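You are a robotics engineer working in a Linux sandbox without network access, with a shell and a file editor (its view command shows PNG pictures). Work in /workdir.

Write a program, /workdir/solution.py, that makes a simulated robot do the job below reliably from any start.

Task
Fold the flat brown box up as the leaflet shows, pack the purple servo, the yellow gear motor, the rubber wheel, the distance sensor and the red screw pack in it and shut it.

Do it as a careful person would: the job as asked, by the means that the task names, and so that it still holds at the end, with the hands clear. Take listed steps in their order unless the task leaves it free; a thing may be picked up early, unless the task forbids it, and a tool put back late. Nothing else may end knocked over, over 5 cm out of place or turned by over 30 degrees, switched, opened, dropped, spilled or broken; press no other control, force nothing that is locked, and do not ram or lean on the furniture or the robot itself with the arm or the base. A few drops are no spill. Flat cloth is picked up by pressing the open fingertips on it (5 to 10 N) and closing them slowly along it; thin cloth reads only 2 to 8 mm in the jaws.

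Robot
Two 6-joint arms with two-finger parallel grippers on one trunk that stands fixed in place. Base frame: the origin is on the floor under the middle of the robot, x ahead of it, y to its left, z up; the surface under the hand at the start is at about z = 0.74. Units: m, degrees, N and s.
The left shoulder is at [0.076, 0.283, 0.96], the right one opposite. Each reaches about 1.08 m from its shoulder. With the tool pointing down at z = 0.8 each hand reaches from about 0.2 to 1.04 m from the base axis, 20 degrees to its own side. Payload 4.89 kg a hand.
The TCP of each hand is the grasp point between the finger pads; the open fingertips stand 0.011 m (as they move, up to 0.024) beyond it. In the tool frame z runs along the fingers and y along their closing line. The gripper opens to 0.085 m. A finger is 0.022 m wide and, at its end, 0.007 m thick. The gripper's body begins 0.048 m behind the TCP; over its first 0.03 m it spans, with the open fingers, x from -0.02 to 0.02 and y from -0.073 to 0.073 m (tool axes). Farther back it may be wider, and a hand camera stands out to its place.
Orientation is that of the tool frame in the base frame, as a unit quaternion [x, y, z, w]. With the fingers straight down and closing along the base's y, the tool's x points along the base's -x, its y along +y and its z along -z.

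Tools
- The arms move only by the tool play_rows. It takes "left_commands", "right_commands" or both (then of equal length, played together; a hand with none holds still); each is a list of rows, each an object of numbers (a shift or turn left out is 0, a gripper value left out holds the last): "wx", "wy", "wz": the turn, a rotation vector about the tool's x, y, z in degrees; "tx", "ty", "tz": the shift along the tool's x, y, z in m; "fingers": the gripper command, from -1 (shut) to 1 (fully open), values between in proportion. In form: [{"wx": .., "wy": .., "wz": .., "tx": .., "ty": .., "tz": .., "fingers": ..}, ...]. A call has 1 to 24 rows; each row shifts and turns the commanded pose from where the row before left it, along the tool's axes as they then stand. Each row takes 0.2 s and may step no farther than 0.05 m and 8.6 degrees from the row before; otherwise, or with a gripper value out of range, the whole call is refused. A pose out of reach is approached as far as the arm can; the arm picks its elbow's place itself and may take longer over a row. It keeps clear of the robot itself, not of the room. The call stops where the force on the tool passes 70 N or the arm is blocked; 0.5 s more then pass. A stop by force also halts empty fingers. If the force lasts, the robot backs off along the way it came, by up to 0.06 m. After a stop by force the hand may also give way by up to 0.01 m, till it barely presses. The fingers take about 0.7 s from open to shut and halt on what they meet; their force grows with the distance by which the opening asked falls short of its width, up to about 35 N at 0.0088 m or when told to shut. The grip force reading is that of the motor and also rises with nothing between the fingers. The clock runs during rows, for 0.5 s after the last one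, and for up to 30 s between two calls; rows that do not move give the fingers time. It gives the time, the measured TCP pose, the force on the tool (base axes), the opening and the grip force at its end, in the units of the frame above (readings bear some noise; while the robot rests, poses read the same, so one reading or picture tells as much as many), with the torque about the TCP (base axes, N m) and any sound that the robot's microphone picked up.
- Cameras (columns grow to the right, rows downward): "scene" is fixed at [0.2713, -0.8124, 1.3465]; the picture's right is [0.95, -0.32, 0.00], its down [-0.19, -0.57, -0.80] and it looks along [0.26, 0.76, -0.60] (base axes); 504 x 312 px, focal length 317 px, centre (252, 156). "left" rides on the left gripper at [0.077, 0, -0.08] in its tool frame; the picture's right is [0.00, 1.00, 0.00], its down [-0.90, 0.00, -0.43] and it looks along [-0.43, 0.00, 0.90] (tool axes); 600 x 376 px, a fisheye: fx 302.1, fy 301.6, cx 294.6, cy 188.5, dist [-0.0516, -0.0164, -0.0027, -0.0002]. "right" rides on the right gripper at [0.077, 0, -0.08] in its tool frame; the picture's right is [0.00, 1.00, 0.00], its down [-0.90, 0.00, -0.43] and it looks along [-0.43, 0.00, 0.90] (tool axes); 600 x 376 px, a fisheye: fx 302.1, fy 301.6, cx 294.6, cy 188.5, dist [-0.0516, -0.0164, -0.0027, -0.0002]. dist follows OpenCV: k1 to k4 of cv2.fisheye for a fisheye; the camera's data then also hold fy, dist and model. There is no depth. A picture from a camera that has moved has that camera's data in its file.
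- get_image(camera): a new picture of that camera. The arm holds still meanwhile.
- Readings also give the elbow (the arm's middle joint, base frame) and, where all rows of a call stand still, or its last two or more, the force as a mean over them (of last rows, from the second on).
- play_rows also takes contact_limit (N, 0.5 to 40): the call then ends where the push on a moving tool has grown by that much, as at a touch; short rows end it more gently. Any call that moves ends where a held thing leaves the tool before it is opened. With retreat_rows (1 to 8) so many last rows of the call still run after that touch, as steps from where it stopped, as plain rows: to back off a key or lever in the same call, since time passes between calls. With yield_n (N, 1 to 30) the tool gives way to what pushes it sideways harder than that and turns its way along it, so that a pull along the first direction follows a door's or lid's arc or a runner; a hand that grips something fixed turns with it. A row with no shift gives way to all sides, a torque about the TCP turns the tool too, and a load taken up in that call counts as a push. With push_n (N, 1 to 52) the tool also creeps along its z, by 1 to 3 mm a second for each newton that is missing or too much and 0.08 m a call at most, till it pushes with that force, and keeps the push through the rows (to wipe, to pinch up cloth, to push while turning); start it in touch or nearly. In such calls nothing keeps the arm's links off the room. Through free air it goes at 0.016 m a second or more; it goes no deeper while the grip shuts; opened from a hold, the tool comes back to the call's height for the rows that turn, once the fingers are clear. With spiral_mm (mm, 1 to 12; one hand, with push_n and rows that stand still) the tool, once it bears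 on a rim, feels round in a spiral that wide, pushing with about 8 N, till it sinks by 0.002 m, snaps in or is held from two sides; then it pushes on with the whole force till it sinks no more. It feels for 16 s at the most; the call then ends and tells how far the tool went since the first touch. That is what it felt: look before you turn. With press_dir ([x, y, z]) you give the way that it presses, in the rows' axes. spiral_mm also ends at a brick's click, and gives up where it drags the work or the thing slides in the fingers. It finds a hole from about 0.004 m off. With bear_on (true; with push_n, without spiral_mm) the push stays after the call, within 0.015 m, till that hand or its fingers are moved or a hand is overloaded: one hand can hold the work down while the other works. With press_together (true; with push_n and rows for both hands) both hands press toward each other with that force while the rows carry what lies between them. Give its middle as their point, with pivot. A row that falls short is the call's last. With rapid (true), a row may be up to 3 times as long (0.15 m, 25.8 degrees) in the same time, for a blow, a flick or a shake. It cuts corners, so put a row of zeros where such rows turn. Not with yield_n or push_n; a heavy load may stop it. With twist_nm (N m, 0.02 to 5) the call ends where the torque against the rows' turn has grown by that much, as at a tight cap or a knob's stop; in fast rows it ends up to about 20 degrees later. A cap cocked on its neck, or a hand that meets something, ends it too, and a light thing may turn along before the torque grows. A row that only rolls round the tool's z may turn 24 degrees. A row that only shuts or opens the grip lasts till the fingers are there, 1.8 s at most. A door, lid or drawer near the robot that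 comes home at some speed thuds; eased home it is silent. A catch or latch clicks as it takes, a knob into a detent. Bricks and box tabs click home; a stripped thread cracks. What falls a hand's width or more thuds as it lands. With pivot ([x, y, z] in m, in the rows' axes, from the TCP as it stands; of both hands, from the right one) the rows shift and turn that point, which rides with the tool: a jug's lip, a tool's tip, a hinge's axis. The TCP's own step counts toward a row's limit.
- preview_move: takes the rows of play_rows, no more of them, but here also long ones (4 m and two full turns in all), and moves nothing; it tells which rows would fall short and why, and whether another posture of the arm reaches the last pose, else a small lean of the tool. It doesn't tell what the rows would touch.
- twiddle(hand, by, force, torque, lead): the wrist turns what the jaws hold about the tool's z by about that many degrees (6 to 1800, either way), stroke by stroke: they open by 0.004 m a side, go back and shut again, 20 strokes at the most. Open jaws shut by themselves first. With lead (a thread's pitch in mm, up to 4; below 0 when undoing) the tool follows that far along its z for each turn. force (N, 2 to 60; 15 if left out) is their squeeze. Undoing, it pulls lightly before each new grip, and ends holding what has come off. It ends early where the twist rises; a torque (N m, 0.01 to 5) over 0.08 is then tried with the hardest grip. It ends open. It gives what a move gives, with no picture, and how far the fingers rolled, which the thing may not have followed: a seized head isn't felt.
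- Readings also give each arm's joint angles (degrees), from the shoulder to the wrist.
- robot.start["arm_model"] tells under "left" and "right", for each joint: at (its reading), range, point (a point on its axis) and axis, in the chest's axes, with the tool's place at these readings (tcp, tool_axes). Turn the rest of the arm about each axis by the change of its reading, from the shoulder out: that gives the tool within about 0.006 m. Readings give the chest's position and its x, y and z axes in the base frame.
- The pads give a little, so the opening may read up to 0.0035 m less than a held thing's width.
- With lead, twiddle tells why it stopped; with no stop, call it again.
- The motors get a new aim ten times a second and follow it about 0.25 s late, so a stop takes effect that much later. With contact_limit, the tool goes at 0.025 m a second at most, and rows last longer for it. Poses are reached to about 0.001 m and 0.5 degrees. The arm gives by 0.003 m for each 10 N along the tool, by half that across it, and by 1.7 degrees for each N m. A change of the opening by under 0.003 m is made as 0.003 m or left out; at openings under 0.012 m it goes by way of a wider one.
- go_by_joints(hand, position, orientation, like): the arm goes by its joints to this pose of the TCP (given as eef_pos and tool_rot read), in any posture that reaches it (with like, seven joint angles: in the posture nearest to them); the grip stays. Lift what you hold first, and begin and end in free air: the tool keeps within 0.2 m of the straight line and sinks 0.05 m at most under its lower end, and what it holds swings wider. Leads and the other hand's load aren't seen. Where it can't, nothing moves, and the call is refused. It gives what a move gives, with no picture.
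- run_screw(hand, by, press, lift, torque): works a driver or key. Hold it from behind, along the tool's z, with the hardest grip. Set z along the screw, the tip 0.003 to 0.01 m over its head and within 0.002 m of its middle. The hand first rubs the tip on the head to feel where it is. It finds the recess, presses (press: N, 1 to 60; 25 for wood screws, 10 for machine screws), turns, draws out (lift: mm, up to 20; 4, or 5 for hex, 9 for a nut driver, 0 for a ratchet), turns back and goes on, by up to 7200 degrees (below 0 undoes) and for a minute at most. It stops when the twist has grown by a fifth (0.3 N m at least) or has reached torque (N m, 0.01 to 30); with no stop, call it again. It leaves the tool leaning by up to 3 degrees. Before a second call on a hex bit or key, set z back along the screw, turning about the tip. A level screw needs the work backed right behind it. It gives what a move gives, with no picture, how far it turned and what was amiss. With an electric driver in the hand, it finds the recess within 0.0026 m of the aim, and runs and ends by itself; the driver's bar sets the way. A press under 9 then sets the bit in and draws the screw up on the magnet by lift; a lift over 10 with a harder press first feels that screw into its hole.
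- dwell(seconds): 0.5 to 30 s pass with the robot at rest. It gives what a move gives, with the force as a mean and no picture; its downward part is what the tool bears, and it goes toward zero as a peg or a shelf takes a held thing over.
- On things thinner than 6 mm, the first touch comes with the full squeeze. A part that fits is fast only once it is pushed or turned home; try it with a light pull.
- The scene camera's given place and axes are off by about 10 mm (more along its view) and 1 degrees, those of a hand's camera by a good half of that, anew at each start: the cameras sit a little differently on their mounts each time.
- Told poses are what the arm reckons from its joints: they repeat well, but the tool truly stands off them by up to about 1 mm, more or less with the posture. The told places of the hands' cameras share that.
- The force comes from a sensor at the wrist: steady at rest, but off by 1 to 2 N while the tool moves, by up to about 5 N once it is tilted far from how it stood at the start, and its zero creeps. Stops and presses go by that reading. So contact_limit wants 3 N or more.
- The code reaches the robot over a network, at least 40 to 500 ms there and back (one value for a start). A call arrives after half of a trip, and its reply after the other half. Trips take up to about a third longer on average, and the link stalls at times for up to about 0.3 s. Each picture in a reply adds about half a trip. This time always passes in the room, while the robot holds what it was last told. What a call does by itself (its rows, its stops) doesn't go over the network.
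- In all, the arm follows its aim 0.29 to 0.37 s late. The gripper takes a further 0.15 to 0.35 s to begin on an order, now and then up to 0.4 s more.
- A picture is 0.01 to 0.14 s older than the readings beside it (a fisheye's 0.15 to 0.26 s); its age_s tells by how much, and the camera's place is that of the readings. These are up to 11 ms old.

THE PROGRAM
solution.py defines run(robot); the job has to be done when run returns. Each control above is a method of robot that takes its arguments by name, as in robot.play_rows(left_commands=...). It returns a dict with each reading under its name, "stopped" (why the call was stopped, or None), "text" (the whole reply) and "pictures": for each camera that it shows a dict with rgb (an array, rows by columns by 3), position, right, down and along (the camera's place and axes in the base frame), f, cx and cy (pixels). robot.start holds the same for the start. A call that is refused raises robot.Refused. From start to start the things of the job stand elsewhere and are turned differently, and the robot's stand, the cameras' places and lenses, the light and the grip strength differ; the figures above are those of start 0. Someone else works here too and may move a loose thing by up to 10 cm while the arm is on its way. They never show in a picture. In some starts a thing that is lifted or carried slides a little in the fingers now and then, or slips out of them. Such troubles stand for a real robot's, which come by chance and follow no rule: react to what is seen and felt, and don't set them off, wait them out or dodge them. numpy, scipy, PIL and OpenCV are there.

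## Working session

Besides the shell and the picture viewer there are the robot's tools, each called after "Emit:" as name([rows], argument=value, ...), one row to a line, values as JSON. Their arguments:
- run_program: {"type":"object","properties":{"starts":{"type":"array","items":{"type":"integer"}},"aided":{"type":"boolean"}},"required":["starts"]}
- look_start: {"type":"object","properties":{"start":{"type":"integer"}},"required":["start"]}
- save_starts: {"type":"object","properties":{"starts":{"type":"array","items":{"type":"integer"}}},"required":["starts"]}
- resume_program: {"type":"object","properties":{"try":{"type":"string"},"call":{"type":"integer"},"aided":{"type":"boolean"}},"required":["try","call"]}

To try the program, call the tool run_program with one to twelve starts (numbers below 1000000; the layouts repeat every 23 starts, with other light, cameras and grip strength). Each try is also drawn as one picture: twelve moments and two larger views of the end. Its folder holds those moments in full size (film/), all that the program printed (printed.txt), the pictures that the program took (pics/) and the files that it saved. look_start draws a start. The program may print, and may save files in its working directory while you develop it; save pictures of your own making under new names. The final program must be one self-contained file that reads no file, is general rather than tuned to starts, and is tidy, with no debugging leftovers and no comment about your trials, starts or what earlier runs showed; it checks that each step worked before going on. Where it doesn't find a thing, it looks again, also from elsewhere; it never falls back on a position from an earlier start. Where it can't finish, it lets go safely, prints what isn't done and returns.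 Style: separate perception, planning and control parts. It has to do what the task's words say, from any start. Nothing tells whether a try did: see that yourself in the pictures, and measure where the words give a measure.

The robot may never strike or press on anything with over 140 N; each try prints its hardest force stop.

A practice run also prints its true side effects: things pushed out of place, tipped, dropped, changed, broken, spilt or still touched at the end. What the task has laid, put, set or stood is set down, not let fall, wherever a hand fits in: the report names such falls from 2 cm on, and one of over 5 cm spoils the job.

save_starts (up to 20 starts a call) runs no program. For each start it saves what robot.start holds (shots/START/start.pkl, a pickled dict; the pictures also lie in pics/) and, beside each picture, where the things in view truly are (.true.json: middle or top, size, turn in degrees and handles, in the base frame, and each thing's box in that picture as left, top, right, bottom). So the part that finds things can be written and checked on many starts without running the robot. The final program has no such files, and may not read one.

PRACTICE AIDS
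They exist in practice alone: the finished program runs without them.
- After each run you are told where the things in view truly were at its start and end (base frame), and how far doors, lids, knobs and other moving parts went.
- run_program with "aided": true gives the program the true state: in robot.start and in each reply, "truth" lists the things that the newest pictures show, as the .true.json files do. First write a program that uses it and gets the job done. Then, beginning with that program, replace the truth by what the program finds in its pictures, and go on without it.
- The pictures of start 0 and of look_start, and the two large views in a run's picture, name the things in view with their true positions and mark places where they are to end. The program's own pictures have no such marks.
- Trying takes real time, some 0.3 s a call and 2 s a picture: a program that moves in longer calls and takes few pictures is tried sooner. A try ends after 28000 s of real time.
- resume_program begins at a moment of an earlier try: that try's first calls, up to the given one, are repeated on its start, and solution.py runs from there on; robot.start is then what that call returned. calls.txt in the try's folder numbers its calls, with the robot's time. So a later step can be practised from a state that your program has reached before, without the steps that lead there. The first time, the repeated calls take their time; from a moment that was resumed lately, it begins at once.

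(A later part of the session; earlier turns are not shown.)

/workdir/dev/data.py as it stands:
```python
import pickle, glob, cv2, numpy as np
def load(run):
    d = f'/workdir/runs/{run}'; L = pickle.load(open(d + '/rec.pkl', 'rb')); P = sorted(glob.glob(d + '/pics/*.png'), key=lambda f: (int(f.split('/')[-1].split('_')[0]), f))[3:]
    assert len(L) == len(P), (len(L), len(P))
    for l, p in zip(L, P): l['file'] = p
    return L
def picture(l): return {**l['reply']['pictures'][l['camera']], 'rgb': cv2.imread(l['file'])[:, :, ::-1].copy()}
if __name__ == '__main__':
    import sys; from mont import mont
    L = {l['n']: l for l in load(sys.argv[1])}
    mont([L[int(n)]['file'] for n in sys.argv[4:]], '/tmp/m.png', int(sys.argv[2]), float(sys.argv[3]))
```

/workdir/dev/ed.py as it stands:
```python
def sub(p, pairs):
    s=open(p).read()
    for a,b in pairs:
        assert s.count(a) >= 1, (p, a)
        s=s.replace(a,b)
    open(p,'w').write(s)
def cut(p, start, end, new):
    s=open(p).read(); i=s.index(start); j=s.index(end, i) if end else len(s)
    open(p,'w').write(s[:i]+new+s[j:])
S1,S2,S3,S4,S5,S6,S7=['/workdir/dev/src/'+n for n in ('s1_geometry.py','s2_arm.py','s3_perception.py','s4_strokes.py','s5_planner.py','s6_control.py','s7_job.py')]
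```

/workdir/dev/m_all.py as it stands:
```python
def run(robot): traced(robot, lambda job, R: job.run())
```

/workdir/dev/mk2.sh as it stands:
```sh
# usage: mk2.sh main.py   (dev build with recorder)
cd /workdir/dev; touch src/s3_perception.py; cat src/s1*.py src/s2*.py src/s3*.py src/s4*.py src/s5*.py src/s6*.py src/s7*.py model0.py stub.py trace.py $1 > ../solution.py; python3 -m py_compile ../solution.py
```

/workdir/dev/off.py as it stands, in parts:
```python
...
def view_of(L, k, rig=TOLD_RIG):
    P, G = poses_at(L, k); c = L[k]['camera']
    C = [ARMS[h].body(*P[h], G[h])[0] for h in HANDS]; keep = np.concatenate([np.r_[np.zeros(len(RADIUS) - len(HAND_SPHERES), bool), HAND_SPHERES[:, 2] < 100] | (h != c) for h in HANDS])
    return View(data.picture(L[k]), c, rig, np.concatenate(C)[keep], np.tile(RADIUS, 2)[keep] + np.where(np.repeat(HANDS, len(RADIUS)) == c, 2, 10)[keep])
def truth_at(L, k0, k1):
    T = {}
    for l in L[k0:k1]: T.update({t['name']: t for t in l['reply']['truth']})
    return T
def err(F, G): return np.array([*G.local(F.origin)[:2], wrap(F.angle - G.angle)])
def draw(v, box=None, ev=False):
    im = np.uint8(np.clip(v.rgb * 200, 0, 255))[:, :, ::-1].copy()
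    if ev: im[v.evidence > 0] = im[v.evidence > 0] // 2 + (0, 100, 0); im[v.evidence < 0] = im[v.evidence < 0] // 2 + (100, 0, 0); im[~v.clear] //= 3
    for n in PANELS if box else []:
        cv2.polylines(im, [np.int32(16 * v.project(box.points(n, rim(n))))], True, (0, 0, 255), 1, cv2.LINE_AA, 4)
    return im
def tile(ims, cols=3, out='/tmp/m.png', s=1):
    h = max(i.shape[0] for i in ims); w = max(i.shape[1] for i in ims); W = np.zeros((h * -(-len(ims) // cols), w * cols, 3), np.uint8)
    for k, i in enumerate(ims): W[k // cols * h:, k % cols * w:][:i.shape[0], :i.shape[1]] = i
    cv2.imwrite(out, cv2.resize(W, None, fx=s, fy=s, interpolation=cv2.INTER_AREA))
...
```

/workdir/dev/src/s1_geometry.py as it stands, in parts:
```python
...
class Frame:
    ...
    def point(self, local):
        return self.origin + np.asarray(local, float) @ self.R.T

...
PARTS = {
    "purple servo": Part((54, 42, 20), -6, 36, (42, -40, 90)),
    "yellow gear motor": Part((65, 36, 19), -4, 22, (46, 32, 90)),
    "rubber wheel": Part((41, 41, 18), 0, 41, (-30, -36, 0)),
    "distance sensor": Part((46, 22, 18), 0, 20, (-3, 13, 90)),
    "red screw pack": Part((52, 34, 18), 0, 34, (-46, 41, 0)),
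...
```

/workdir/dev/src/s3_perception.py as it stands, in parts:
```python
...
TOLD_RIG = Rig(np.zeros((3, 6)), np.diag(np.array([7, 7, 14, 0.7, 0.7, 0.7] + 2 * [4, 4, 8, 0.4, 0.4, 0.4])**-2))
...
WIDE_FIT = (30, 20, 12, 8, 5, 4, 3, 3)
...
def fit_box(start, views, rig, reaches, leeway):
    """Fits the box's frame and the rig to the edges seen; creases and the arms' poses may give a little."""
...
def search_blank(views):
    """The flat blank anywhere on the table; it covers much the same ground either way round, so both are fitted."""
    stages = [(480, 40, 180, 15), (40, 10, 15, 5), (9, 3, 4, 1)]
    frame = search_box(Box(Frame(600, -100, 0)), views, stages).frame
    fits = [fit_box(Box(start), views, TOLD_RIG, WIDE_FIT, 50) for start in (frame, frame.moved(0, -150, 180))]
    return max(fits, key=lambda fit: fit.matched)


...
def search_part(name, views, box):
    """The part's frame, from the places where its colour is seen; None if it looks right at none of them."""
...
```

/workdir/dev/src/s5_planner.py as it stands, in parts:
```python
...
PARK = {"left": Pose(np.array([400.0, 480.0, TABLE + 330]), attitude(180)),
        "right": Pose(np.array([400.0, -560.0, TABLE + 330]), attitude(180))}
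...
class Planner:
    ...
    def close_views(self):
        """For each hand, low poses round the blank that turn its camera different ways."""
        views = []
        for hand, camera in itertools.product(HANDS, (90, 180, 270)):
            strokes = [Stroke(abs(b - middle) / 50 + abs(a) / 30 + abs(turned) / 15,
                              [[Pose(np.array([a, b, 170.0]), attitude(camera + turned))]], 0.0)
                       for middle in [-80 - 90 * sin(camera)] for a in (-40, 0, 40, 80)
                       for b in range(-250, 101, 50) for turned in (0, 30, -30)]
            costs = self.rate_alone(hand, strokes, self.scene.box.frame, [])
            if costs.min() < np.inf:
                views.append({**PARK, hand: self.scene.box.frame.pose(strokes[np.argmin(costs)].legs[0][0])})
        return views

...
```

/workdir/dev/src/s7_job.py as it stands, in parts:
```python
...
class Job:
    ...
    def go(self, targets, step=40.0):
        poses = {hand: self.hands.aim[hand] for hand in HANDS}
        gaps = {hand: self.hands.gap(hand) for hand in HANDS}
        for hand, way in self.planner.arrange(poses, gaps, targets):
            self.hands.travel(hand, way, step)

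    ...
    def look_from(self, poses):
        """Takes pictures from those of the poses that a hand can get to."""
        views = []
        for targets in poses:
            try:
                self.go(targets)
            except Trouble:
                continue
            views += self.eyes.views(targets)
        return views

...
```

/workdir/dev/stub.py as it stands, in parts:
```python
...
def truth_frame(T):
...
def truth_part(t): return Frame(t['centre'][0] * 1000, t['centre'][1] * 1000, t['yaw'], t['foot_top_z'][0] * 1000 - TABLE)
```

Emit:
run_program(starts=[117,119,133,116], aided=true)

```text
start 117: the program ran to its end; ended at 87 s after 49 calls; force stops 0; side effects: none; picture: runs/055_start117/film.png
truly, at the start (base frame, m): flat brown box middle [0.632, -0.138, 0.741], turned -123.0 degrees; purple servo middle [0.573, 0.095, 0.75], turned 143.0 degrees; flat brown box inside top [0.634, -0.139, 0.743], turned -123.0 degrees; yellow gear motor middle [0.389, -0.02, 0.749], turned 55.0 degrees; rubber wheel middle [0.444, 0.041, 0.749], turned -108.0 degrees; distance sensor middle [0.752, 0.115, 0.749], turned 61.0 degrees; red screw pack middle [0.625, 0.193, 0.749], turned -120.0 degrees; door lever middle [0.644, 0.589, 1.021], turned to -0.0 degrees (shut 0.0, open 40.0); flat brown box right front ear middle [0.476, -0.171, 0.741], turned to -0.0 degrees (shut 90.0, open 0.0); flat brown box right side middle [0.57, -0.233, 0.741], turned to -0.0 degrees (shut 90.0, open 0.0); flat brown box front wall middle [0.538, -0.076, 0.741], turned to -0.0 degrees (shut 90.0, open 0.0); flat brown box wall top middle [0.513, -0.059, 0.741], turned to -0.0 degrees (shut 90.0, open 0.0); flat brown box inner wall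 middle [0.488, -0.043, 0.741], turned to -0.0 degrees (shut 90.0, open 0.0); flat brown box right back ear middle [0.664, -0.295, 0.741], turned to 0.0 degrees (shut 90.0, open 0.0); flat brown box back wall middle [0.727, -0.201, 0.741], turned to -0.0 degrees (shut 90.0, open 0.0); flat brown box left front ear middle [0.6, 0.018, 0.741], turned to -0.0 degrees (shut 90.0, open 0.0)
truly, at the end (base frame, m): flat brown box middle [0.632, -0.138, 0.741], turned -123.0 degrees; purple servo middle [0.573, 0.095, 0.75], turned 143.0 degrees; flat brown box inside top [0.634, -0.139, 0.743], turned -123.0 degrees; yellow gear motor middle [0.389, -0.02, 0.749], turned 55.0 degrees; rubber wheel middle [0.444, 0.041, 0.749], turned -108.0 degrees; distance sensor middle [0.752, 0.115, 0.749], turned 61.0 degrees; red screw pack middle [0.625, 0.193, 0.749], turned -120.0 degrees; door lever middle [0.644, 0.589, 1.021], turned to -0.0 degrees (shut 0.0, open 40.0); door middle [0.44, 0.793, 0.999], turned to 0.0 degrees (shut 0.0, open 100.0)
truly, parts that move: door lever turns from 0 (shut) to 40 (open) degrees: -0 at the start, -0 to -0 on the way, -0 at the end; flat brown box right front ear turns from 90 (shut) to 0 (open) degrees: -0 at the start, -0 to -0 on the way, -0 at the end; flat brown box right side turns from 90 (shut) to 0 (open) degrees: -0 at the start, -0 to -0 on the way, -0 at the end; flat brown box front wall turns from 90 (shut) to 0 (open) degrees: -0 at the start, -0 to -0 on the way, -0 at the end; flat brown box wall top turns from 90 (shut) to 0 (open) degrees: -0 at the start, -0 to -0 on the way, -0 at the end; flat brown box inner wall turns from 90 (shut) to 0 (open) degrees: -0 at the start, -0 to -0 on the way, -0 at the end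; flat brown box right back ear turns from 90 (shut) to 0 (open) degrees: 0 at the start, 0 to 0 on the way, 0 at the end; flat brown box back wall turns from 90 (shut) to 0 (open) degrees: -0 at the start, -0 to -0 on the way, -0 at the end
#13 not all: box True leaf 1 parts 4
Traceback (most recent call last):
  File "solution.py", line 1791, in traced
    try: main(job, R)
         ~~~~^^^^^^^^
  File "solution.py", line 1809, in <lambda>
    def run(robot): traced(robot, lambda job, R: job.survey())
                                                 ~~~~~~~~~~^^
  File "solution.py", line 1757, in new
    r = old(self, *a, **k); after(self, r, *a, **k); return r
  File "solution.py", line 1462, in survey
    self.scene.mark_table()
    ~~~~~~~~~~~~~~~~~~~~~^^
  File "solution.py", line 248, in mark_table
    self.table = cv2.convexHull(np.float32(points)[:, :2])
                 ~~~~~~~~~~~~~~^^^^^^^^^^^^^^^^^^^^^^^^^^^
cv2.error: OpenCV(4.12.0) /io/opencv/modules/imgproc/src/convhull.cpp:143: error: (-215:Assertion failed) total >= 0 && (depth == CV_32F || depth == CV_32S) in function 'convexHull'


calls 49 sim 87s real 96s cpu 18s

start 119: the program ran to its end; ended at 96 s after 46 calls; force stops 0; side effects: none; picture: runs/055_start119/film.png
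truly, at the start (base frame, m): flat brown box middle [0.739, -0.155, 0.741], turned 168.0 degrees; purple servo middle [0.604, 0.093, 0.75], turned -44.0 degrees; flat brown box inside top [0.738, -0.157, 0.743], turned 168.0 degrees; yellow gear motor middle [0.983, -0.015, 0.749], turned 12.0 degrees; rubber wheel middle [0.709, 0.099, 0.749], turned -69.0 degrees; distance sensor middle [0.938, -0.116, 0.749], turned -22.0 degrees; red screw pack middle [0.782, 0.117, 0.749], turned -59.0 degrees; flat brown box right lid wing middle [0.59, -0.352, 0.741], turned to 0.0 degrees (shut 90.0, open 0.0); flat brown box lid middle [0.691, -0.371, 0.741], turned to 0.0 degrees (shut 90.0, open 0.0); flat brown box right back ear middle [0.604, -0.241, 0.741], turned to 0.0 degrees (shut 90.0, open 0.0); flat brown box back wall middle [0.714, -0.266, 0.741], turned to -0.0 degrees (shut 90.0, open 0.0); flat brown box lid flap middle [0.669, -0.472, 0.741], turned to 0.0 degrees (shut 90.0, open 0.0); flat brown box left lid wing middle [0.791, -0.396, 0.741], turned to 0.0 degrees (shut 90.0, open 0.0); flat brown box right side middle [0.628, -0.131, 0.741], turned to -0.0 degrees (shut 90.0, open 0.0); flat brown box left back ear middle [0.825, -0.289, 0.741], turned to 0.0 degrees (shut 90.0, open 0.0); flat brown box right front ear middle [0.652, -0.021, 0.741], turned to -0.0 degrees (shut 90.0, open 0.0)
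truly, at the end (base frame, m): flat brown box middle [0.739, -0.155, 0.741], turned 168.0 degrees; purple servo middle [0.604, 0.093, 0.75], turned -44.0 degrees; flat brown box inside top [0.738, -0.157, 0.743], turned 168.0 degrees; yellow gear motor middle [0.983, -0.015, 0.749], turned 12.0 degrees; rubber wheel middle [0.709, 0.099, 0.749], turned -69.0 degrees; distance sensor middle [0.938, -0.116, 0.749], turned -22.0 degrees; red screw pack middle [0.782, 0.117, 0.749], turned -59.0 degrees; flat brown box right lid wing middle [0.59, -0.352, 0.741], turned to 0.0 degrees (shut 90.0, open 0.0)
truly, parts that move: flat brown box right lid wing turns from 90 (shut) to 0 (open) degrees: 0 at the start, 0 to 0 on the way, 0 at the end; flat brown box lid turns from 90 (shut) to 0 (open) degrees: 0 at the start, 0 to 0 on the way, 0 at the end; flat brown box right back ear turns from 90 (shut) to 0 (open) degrees: 0 at the start, 0 to 0 on the way, 0 at the end; flat brown box back wall turns from 90 (shut) to 0 (open) degrees: -0 at the start, -0 to -0 on the way, -0 at the end; flat brown box lid flap turns from 90 (shut) to 0 (open) degrees: 0 at the start, 0 to 0 on the way, 0 at the end; flat brown box left lid wing turns from 90 (shut) to 0 (open) degrees: 0 at the start, 0 to 0 on the way, 0 at the end; flat brown box right side turns from 90 (shut) to 0 (open) degrees: -0 at the start, -0 to -0 on the way, -0 at the end; flat brown box left back ear turns from 90 (shut) to 0 (open) degrees: 0 at the start, 0 to 0 on the way, 0 at the end
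#13 not all: box True leaf 1 parts 4
Traceback (most recent call last):
  File "solution.py", line 1791, in traced
    try: main(job, R)
         ~~~~^^^^^^^^
  File "solution.py", line 1809, in <lambda>
    def run(robot): traced(robot, lambda job, R: job.survey())
                                                 ~~~~~~~~~~^^
  File "solution.py", line 1757, in new
    r = old(self, *a, **k); after(self, r, *a, **k); return r
  File "solution.py", line 1462, in survey
    self.scene.mark_table()
    ~~~~~~~~~~~~~~~~~~~~~^^
  File "solution.py", line 248, in mark_table
    self.table = cv2.convexHull(np.float32(points)[:, :2])
                 ~~~~~~~~~~~~~~^^^^^^^^^^^^^^^^^^^^^^^^^^^
cv2.error: OpenCV(4.12.0) /io/opencv/modules/imgproc/src/convhull.cpp:143: error: (-215:Assertion failed) total >= 0 && (depth == CV_32F || depth == CV_32S) in function 'convexHull'


calls 46 sim 94s real 95s cpu 18s

start 133: the program ran to its end; ended at 79 s after 45 calls; force stops 0; side effects: none; picture: runs/055_start133/film.png
truly, at the start (base frame, m): flat brown box middle [0.651, -0.154, 0.741], turned -103.0 degrees; purple servo middle [0.424, 0.001, 0.75], turned 129.0 degrees; flat brown box inside top [0.653, -0.155, 0.743], turned -103.0 degrees; yellow gear motor middle [0.506, 0.108, 0.749], turned -153.0 degrees; rubber wheel middle [0.387, -0.052, 0.749], turned -146.0 degrees; distance sensor middle [0.634, 0.138, 0.749], turned -124.0 degrees; red screw pack middle [0.571, 0.218, 0.749], turned 144.0 degrees; flat brown box front wall middle [0.541, -0.129, 0.741], turned to -0.0 degrees (shut 90.0, open 0.0); flat brown box right front ear middle [0.516, -0.239, 0.741], turned to -0.0 degrees (shut 90.0, open 0.0); flat brown box wall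 top middle [0.512, -0.122, 0.741], turned to -0.0 degrees (shut 90.0, open 0.0); flat brown box inner wall middle [0.483, -0.115, 0.741], turned to -0.0 degrees (shut 90.0, open 0.0); flat brown box right side middle [0.626, -0.265, 0.741], turned to -0.0 degrees (shut 90.0, open 0.0); flat brown box left front ear middle [0.568, -0.019, 0.741], turned to -0.0 degrees (shut 90.0, open 0.0); flat brown box left side middle [0.677, -0.044, 0.741], turned to -0.0 degrees (shut 90.0, open 0.0); flat brown box back wall middle [0.762, -0.18, 0.741], turned to -0.0 degrees (shut 90.0, open 0.0); flat brown box right back ear middle [0.735, -0.29, 0.741], turned to 0.0 degrees (shut 90.0, open 0.0)
truly, at the end (base frame, m): flat brown box middle [0.651, -0.154, 0.741], turned -103.0 degrees; purple servo middle [0.424, 0.001, 0.75], turned 129.0 degrees; flat brown box inside top [0.653, -0.155, 0.743], turned -103.0 degrees; yellow gear motor middle [0.506, 0.108, 0.749], turned -153.0 degrees; rubber wheel middle [0.387, -0.052, 0.749], turned -146.0 degrees; distance sensor middle [0.634, 0.138, 0.749], turned -124.0 degrees; red screw pack middle [0.571, 0.218, 0.749], turned 144.0 degrees; door lever middle [0.644, 0.66, 1.021], turned to -0.0 degrees (shut 0.0, open 40.0); door middle [0.44, 0.864, 0.999], turned to 0.0 degrees (shut 0.0, open 100.0)
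truly, parts that move: flat brown box front wall turns from 90 (shut) to 0 (open) degrees: -0 at the start, -0 to -0 on the way, -0 at the end; flat brown box right front ear turns from 90 (shut) to 0 (open) degrees: -0 at the start, -0 to -0 on the way, -0 at the end; flat brown box wall top turns from 90 (shut) to 0 (open) degrees: -0 at the start, -0 to -0 on the way, -0 at the end; flat brown box inner wall turns from 90 (shut) to 0 (open) degrees: -0 at the start, -0 to -0 on the way, -0 at the end; flat brown box right side turns from 90 (shut) to 0 (open) degrees: -0 at the start, -0 to -0 on the way, -0 at the end; flat brown box left front ear turns from 90 (shut) to 0 (open) degrees: -0 at the start, -0 to -0 on the way, -0 at the end; flat brown box left side turns from 90 (shut) to 0 (open) degrees: -0 at the start, -0 to -0 on the way, -0 at the end; flat brown box back wall turns from 90 (shut) to 0 (open) degrees: -0 at the start, -0 to -0 on the way, -0 at the end
#45 box moved 2 e-0.9,-4.6,-0.3
Traceback (most recent call last):
  File "solution.py", line 1791, in traced
    try: main(job, R)
         ~~~~^^^^^^^^
  File "solution.py", line 1809, in <lambda>
    def run(robot): traced(robot, lambda job, R: job.survey())
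                                                 ~~~~~~~~~~^^
  File "solution.py", line 1757, in new
    r = old(self, *a, **k); after(self, r, *a, **k); return r
  File "solution.py", line 1462, in survey
    self.scene.mark_table()
    ~~~~~~~~~~~~~~~~~~~~~^^
  File "solution.py", line 248, in mark_table
    self.table = cv2.convexHull(np.float32(points)[:, :2])
                 ~~~~~~~~~~~~~~^^^^^^^^^^^^^^^^^^^^^^^^^^^
cv2.error: OpenCV(4.12.0) /io/opencv/modules/imgproc/src/convhull.cpp:143: error: (-215:Assertion failed) total >= 0 && (depth == CV_32F || depth == CV_32S) in function 'convexHull'


calls 45 sim 78s real 77s cpu 9s

start 116: the program ran to its end; ended at 73 s after 42 calls; force stops 0; side effects: none; picture: runs/055_start116/film.png
truly, at the start (base frame, m): flat brown box middle [0.432, -0.228, 0.741], turned -176.0 degrees; purple servo middle [0.319, 0.013, 0.75], turned -12.0 degrees; flat brown box inside top [0.432, -0.23, 0.743], turned -176.0 degrees; yellow gear motor middle [0.402, 0.032, 0.749], turned -97.0 degrees; rubber wheel middle [0.552, 0.039, 0.749], turned 135.0 degrees; distance sensor middle [0.652, -0.05, 0.749], turned -29.0 degrees; red screw pack middle [0.643, -0.203, 0.749], turned -178.0 degrees; box leaflet middle [0.781, -0.47, 0.873], turned -84.0 degrees; flat brown box left lid wing middle [0.549, -0.446, 0.741], turned to 0.0 degrees (shut 90.0, open 0.0); flat brown box left back ear middle [0.552, -0.333, 0.741], turned to 0.0 degrees (shut 90.0, open 0.0); flat brown box left side middle [0.545, -0.221, 0.741], turned to -0.0 degrees (shut 90.0, open 0.0); flat brown box lid middle [0.446, -0.449, 0.741], turned to 0.0 degrees (shut 90.0, open 0.0); flat brown box back wall middle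 [0.439, -0.341, 0.741], turned to -0.0 degrees (shut 90.0, open 0.0); flat brown box lid flap middle [0.453, -0.552, 0.741], turned to 0.0 degrees (shut 90.0, open 0.0); flat brown box inner wall middle [0.42, -0.056, 0.741], turned to -0.0 degrees (shut 90.0, open 0.0); flat brown box left front ear middle [0.537, -0.108, 0.741], turned to -0.0 degrees (shut 90.0, open 0.0)
truly, at the end (base frame, m): flat brown box middle [0.432, -0.228, 0.741], turned -176.0 degrees; purple servo middle [0.319, 0.013, 0.75], turned -12.0 degrees; flat brown box inside top [0.432, -0.23, 0.743], turned -176.0 degrees; yellow gear motor middle [0.402, 0.032, 0.749], turned -97.0 degrees; rubber wheel middle [0.552, 0.039, 0.749], turned 135.0 degrees; distance sensor middle [0.652, -0.05, 0.749], turned -29.0 degrees; red screw pack middle [0.643, -0.203, 0.749], turned -178.0 degrees; flat brown box lid flap middle [0.453, -0.552, 0.741], turned to 0.0 degrees (shut 90.0, open 0.0); flat brown box right lid wing middle [0.344, -0.459, 0.741], turned to 0.0 degrees (shut 90.0, open 0.0); flat brown box lid middle [0.446, -0.449, 0.741], turned to 0.0 degrees (shut 90.0, open 0.0); flat brown box left lid wing middle [0.549, -0.446, 0.741], turned to 0.0 degrees (shut 90.0, open 0.0); flat brown box back wall middle [0.439, -0.341, 0.741], turned to -0.0 degrees (shut 90.0, open 0.0); flat brown box right back ear middle [0.326, -0.348, 0.741], turned to 0.0 degrees (shut 90.0, open 0.0); flat brown box left back ear middle [0.552, -0.333, 0.741], turned to 0.0 degrees (shut 90.0, open 0.0)
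truly, parts that move: flat brown box left lid wing turns from 90 (shut) to 0 (open) degrees: 0 at the start, 0 to 0 on the way, 0 at the end; flat brown box left back ear turns from 90 (shut) to 0 (open) degrees: 0 at the start, 0 to 0 on the way, 0 at the end; flat brown box left side turns from 90 (shut) to 0 (open) degrees: -0 at the start, -0 to -0 on the way, -0 at the end; flat brown box lid turns from 90 (shut) to 0 (open) degrees: 0 at the start, 0 to 0 on the way, 0 at the end; flat brown box back wall turns from 90 (shut) to 0 (open) degrees: -0 at the start, -0 to -0 on the way, -0 at the end; flat brown box lid flap turns from 90 (shut) to 0 (open) degrees: 0 at the start, 0 to 0 on the way, 0 at the end; flat brown box inner wall turns from 90 (shut) to 0 (open) degrees: -0 at the start, -0 to -0 on the way, -0 at the end; flat brown box left front ear turns from 90 (shut) to 0 (open) degrees: -0 at the start, -0 to -0 on the way, -0 at the end
Traceback (most recent call last):
  File "solution.py", line 1791, in traced
    try: main(job, R)
         ~~~~^^^^^^^^
  File "solution.py", line 1809, in <lambda>
    def run(robot): traced(robot, lambda job, R: job.survey())
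                                                 ~~~~~~~~~~^^
  File "solution.py", line 1757, in new
    r = old(self, *a, **k); after(self, r, *a, **k); return r
  File "solution.py", line 1462, in survey
    self.scene.mark_table()
    ~~~~~~~~~~~~~~~~~~~~~^^
  File "solution.py", line 248, in mark_table
    self.table = cv2.convexHull(np.float32(points)[:, :2])
                 ~~~~~~~~~~~~~~^^^^^^^^^^^^^^^^^^^^^^^^^^^
cv2.error: OpenCV(4.12.0) /io/opencv/modules/imgproc/src/convhull.cpp:143: error: (-215:Assertion failed) total >= 0 && (depth == CV_32F || depth == CV_32S) in function 'convexHull'


calls 42 sim 72s real 74s cpu 9s
```

```bash
cd /workdir/dev && python3 - <<'EOF'
from ed import *
sub(S1,[('cv2.convexHull(np.float32(points)[:, :2])','cv2.convexHull(np.float32([point[:2] for point in points]))')])
EOF
python3 - <<'EOF'
import json,glob
for s in range(23):
    T={}
    for f in glob.glob(f'/workdir/shots/{s}/pics/*.true.json'):
        d=json.load(open(f)); d=d if isinstance(d,list) else d.get('things',d)
        for t in d: T[t['name']]=t
    print(s,[(n,t['centre']) for n,t in T.items() if not n.startswith(('flat','purple','yellow','rubber','distance','red','box leaf'))])
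EOF
```

```text
0 []
1 []
2 []
3 []
4 []
5 []
6 [('door lever', [0.972, 0.461, 1.021])]
7 []
8 []
9 [('door lever', [0.972, 0.462, 1.021])]
10 [('door lever', [0.922, 0.461, 1.021]), ('door', [0.922, 0.75, 0.999])]
11 []
12 []
13 [('door lever', [0.922, 0.461, 1.021])]
14 []
15 [('door lever', [0.922, 0.412, 1.021])]
16 []
17 [('door lever', [0.922, 0.412, 1.021])]
18 [('door lever', [0.644, 0.66, 1.021])]
19 [('door lever', [0.922, 0.411, 1.021]), ('door', [0.922, 0.7, 0.999])]
20 [('door lever', [0.972, 0.361, 1.021])]
21 [('door lever', [0.972, 0.461, 1.021])]
22 []
```

View /workdir/runs/055_start117/film.png

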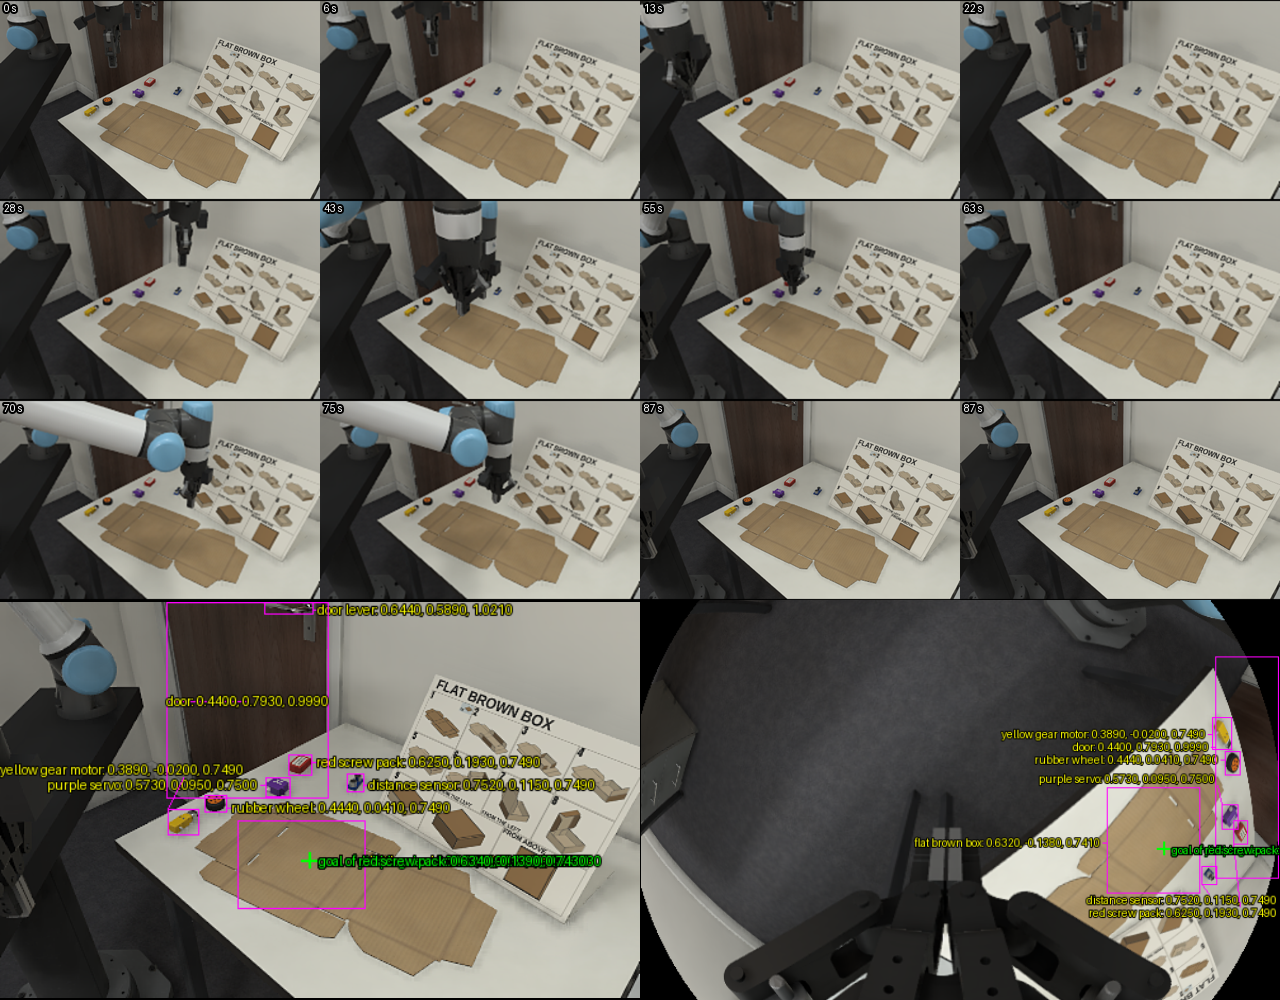

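```bash
cd /workdir/dev && export OMP_NUM_THREADS=1 && cat > t14.py <<'EOF'
from off import *
def perr(n, F, G):
    e = err(F, G); e[2] = 0 if 'wheel' in n else (e[2] + 90) % 180 - 90 if n[0] in 'dr' else e[2]; return e
for run in sys.argv[1:]:
    L = data.load(run); N = next(k for k in range(1, len(L)) if L[k]['camera'] == 'scene') + 3
    V = [view_of(L, k) for k in range(N)]; T = truth_at(L, 0, N); G = truth_frame(T)
    for W in (V[:5], V):
        f = search_blank(W); f = fit_box(f.box, W, TOLD_RIG, WIDE_FIT, 50)
        P = {n: search_part(n, W, f.box) for n in PARTS}
        print(run, len(W), f.matched, err(f.box.frame, G), *[perr(n, P[n], truth_part(T[n])).round() if P[n] else n for n in PARTS])
    print(f.rig.mounts[1:].round(1).tolist())
tile([draw(v, f.box) for v in V], 4, s=.65)
EOF
python3 t14.py 055_start116 055_start117 055_start119 055_start133
```

```text
055_start116 5 843 [ 1.28  2.42 -0.09] [-1.  4.  0.] [-3.  1.  2.] [ 1. -4.  0.] [1. 4. 0.] [-2. -3.  1.]
055_start116 20 2954 [ 0.54  0.22 -0.06] [-1.  1. -2.] [-1.  0.  2.] [-0. -1.  0.] [ 1.  3. -1.] [-2. -1.  1.]
[[-1.2, 1.8, -8.1, 0.2, 0.1, -0.1], [-6.5, -1.2, -4.4, -0.5, 0.2, -0.3]]
055_start117 5 903 [0.22 0.73 0.  ] [ 2. -1.  1.] [-1.  2.  4.] [-1. -1.  0.] distance sensor [-3. -2.  0.]
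055_start117 24 3855 [-1.4  -0.94 -0.09] [-0.  0. -2.] [-3.  1.  2.] [-0.  0.  0.] [ 0. -1. -1.] [-1.  0.  0.]
[[-1.1, 1.2, 7.2, 0.1, 0.3, 0.1], [0.5, 2.6, -15.9, -1.0, 0.1, 0.2]]
055_start119 5 851 [ 6.   -3.72 -0.06] [5. 0. 0.] [ 8. -3. 10.] [4. 3. 0.] distance sensor [ 5.  3. -1.]
055_start119 24 3584 [1.25 0.55 0.11] [-1.  1. -1.] [3. 1. 2.] [-2.  1.  0.] [ 3.  2. -0.] [-1.  2.  0.]
[[9.3, -4.2, -2.9, -0.6, 0.4, -0.3], [5.4, -0.1, -7.0, -0.1, -0.1, -0.2]]
055_start133 5 785 [-0.79 -2.71 -0.2 ] [ 0. -1. -6.] [-2. -0.  0.] [-2.  0.  0.] [-2.  2.  1.] [-0. -2.  0.]
055_start133 20 2954 [-1.22 -1.08 -0.13] [ 1.  1. -3.] [ 1. -0.  2.] [ 0. -0.  0.] [-1. -0. -0.] [ 1. -1.  0.]
[[5.0, -2.5, 7.5, -0.1, 0.1, 0.1], [-1.8, 1.3, -1.6, -0.4, 0.6, -0.3]]
```

View /tmp/m.png

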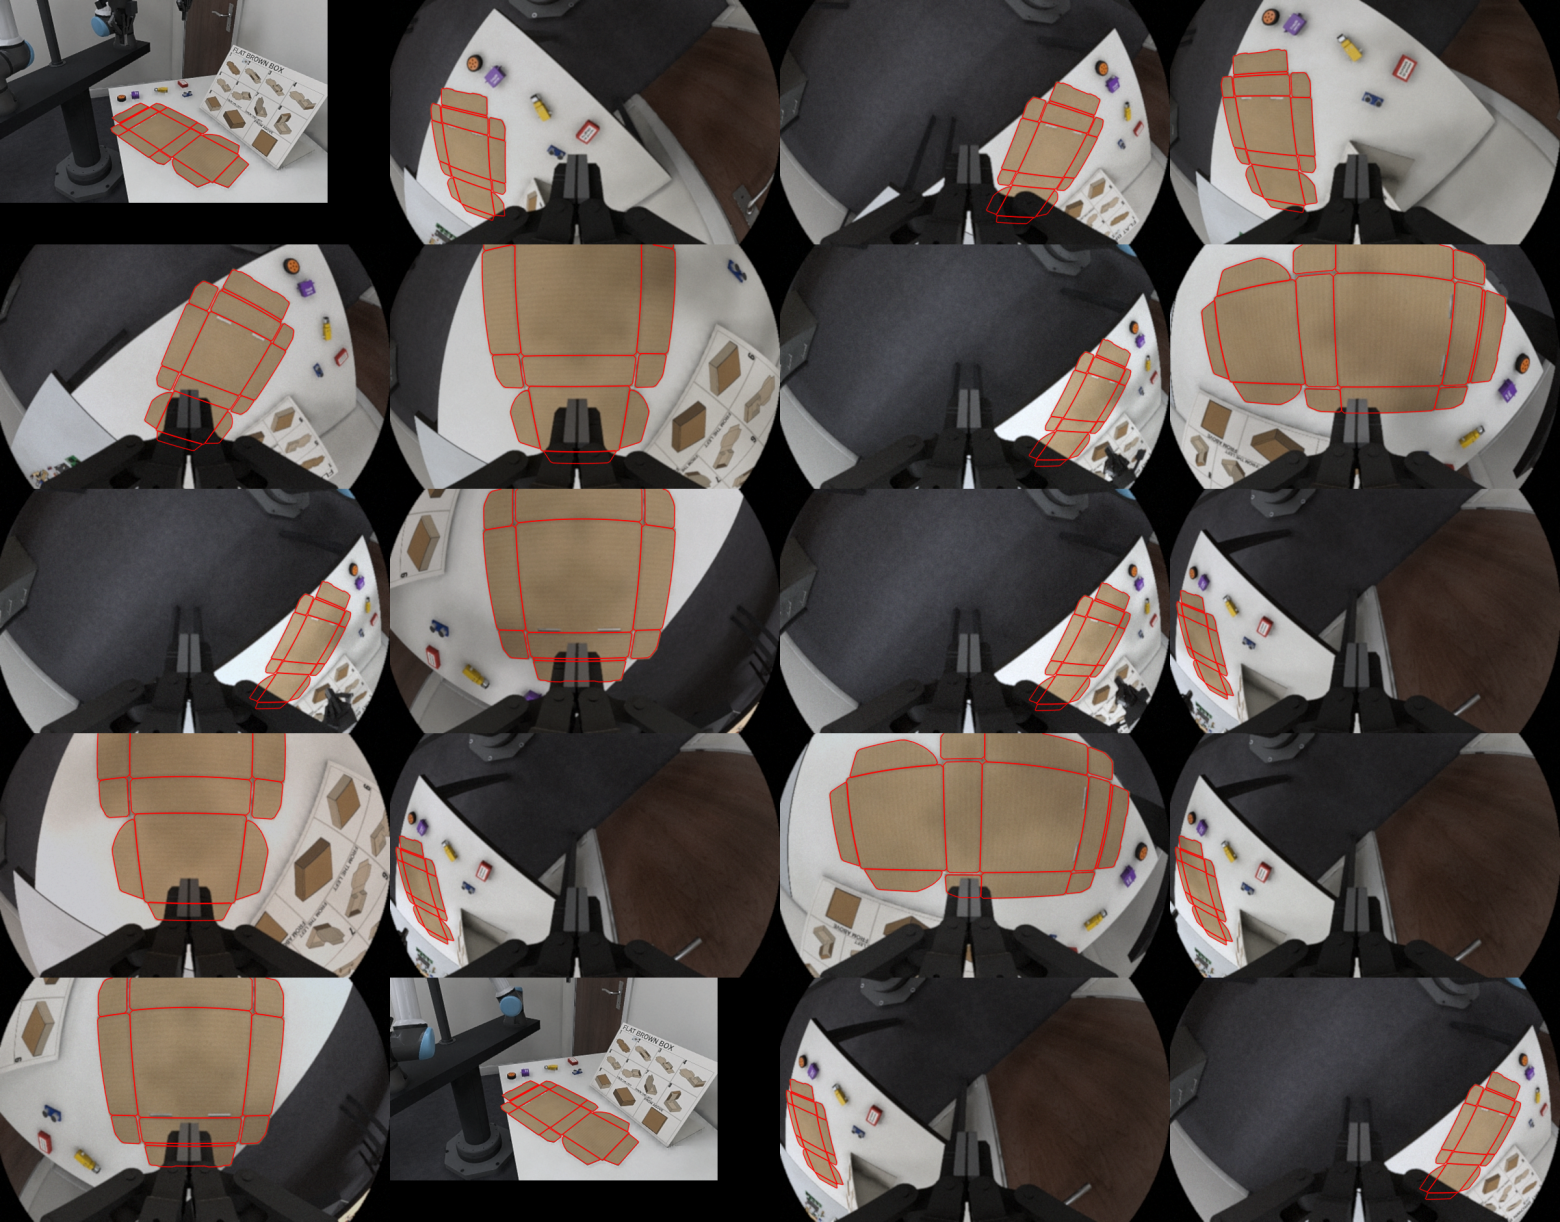

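```bash
cd /workdir/dev && python3 - <<'EOF'
from ed import *
sub(S5,[('views.append({**PARK, hand: self','views.append({hand: self')])
sub(S7,[('                self.go(targets)\n','                self.go({**PARK, **targets})\n')])
EOF
sh mk2.sh m_all.py
```

```text
(no output)
```

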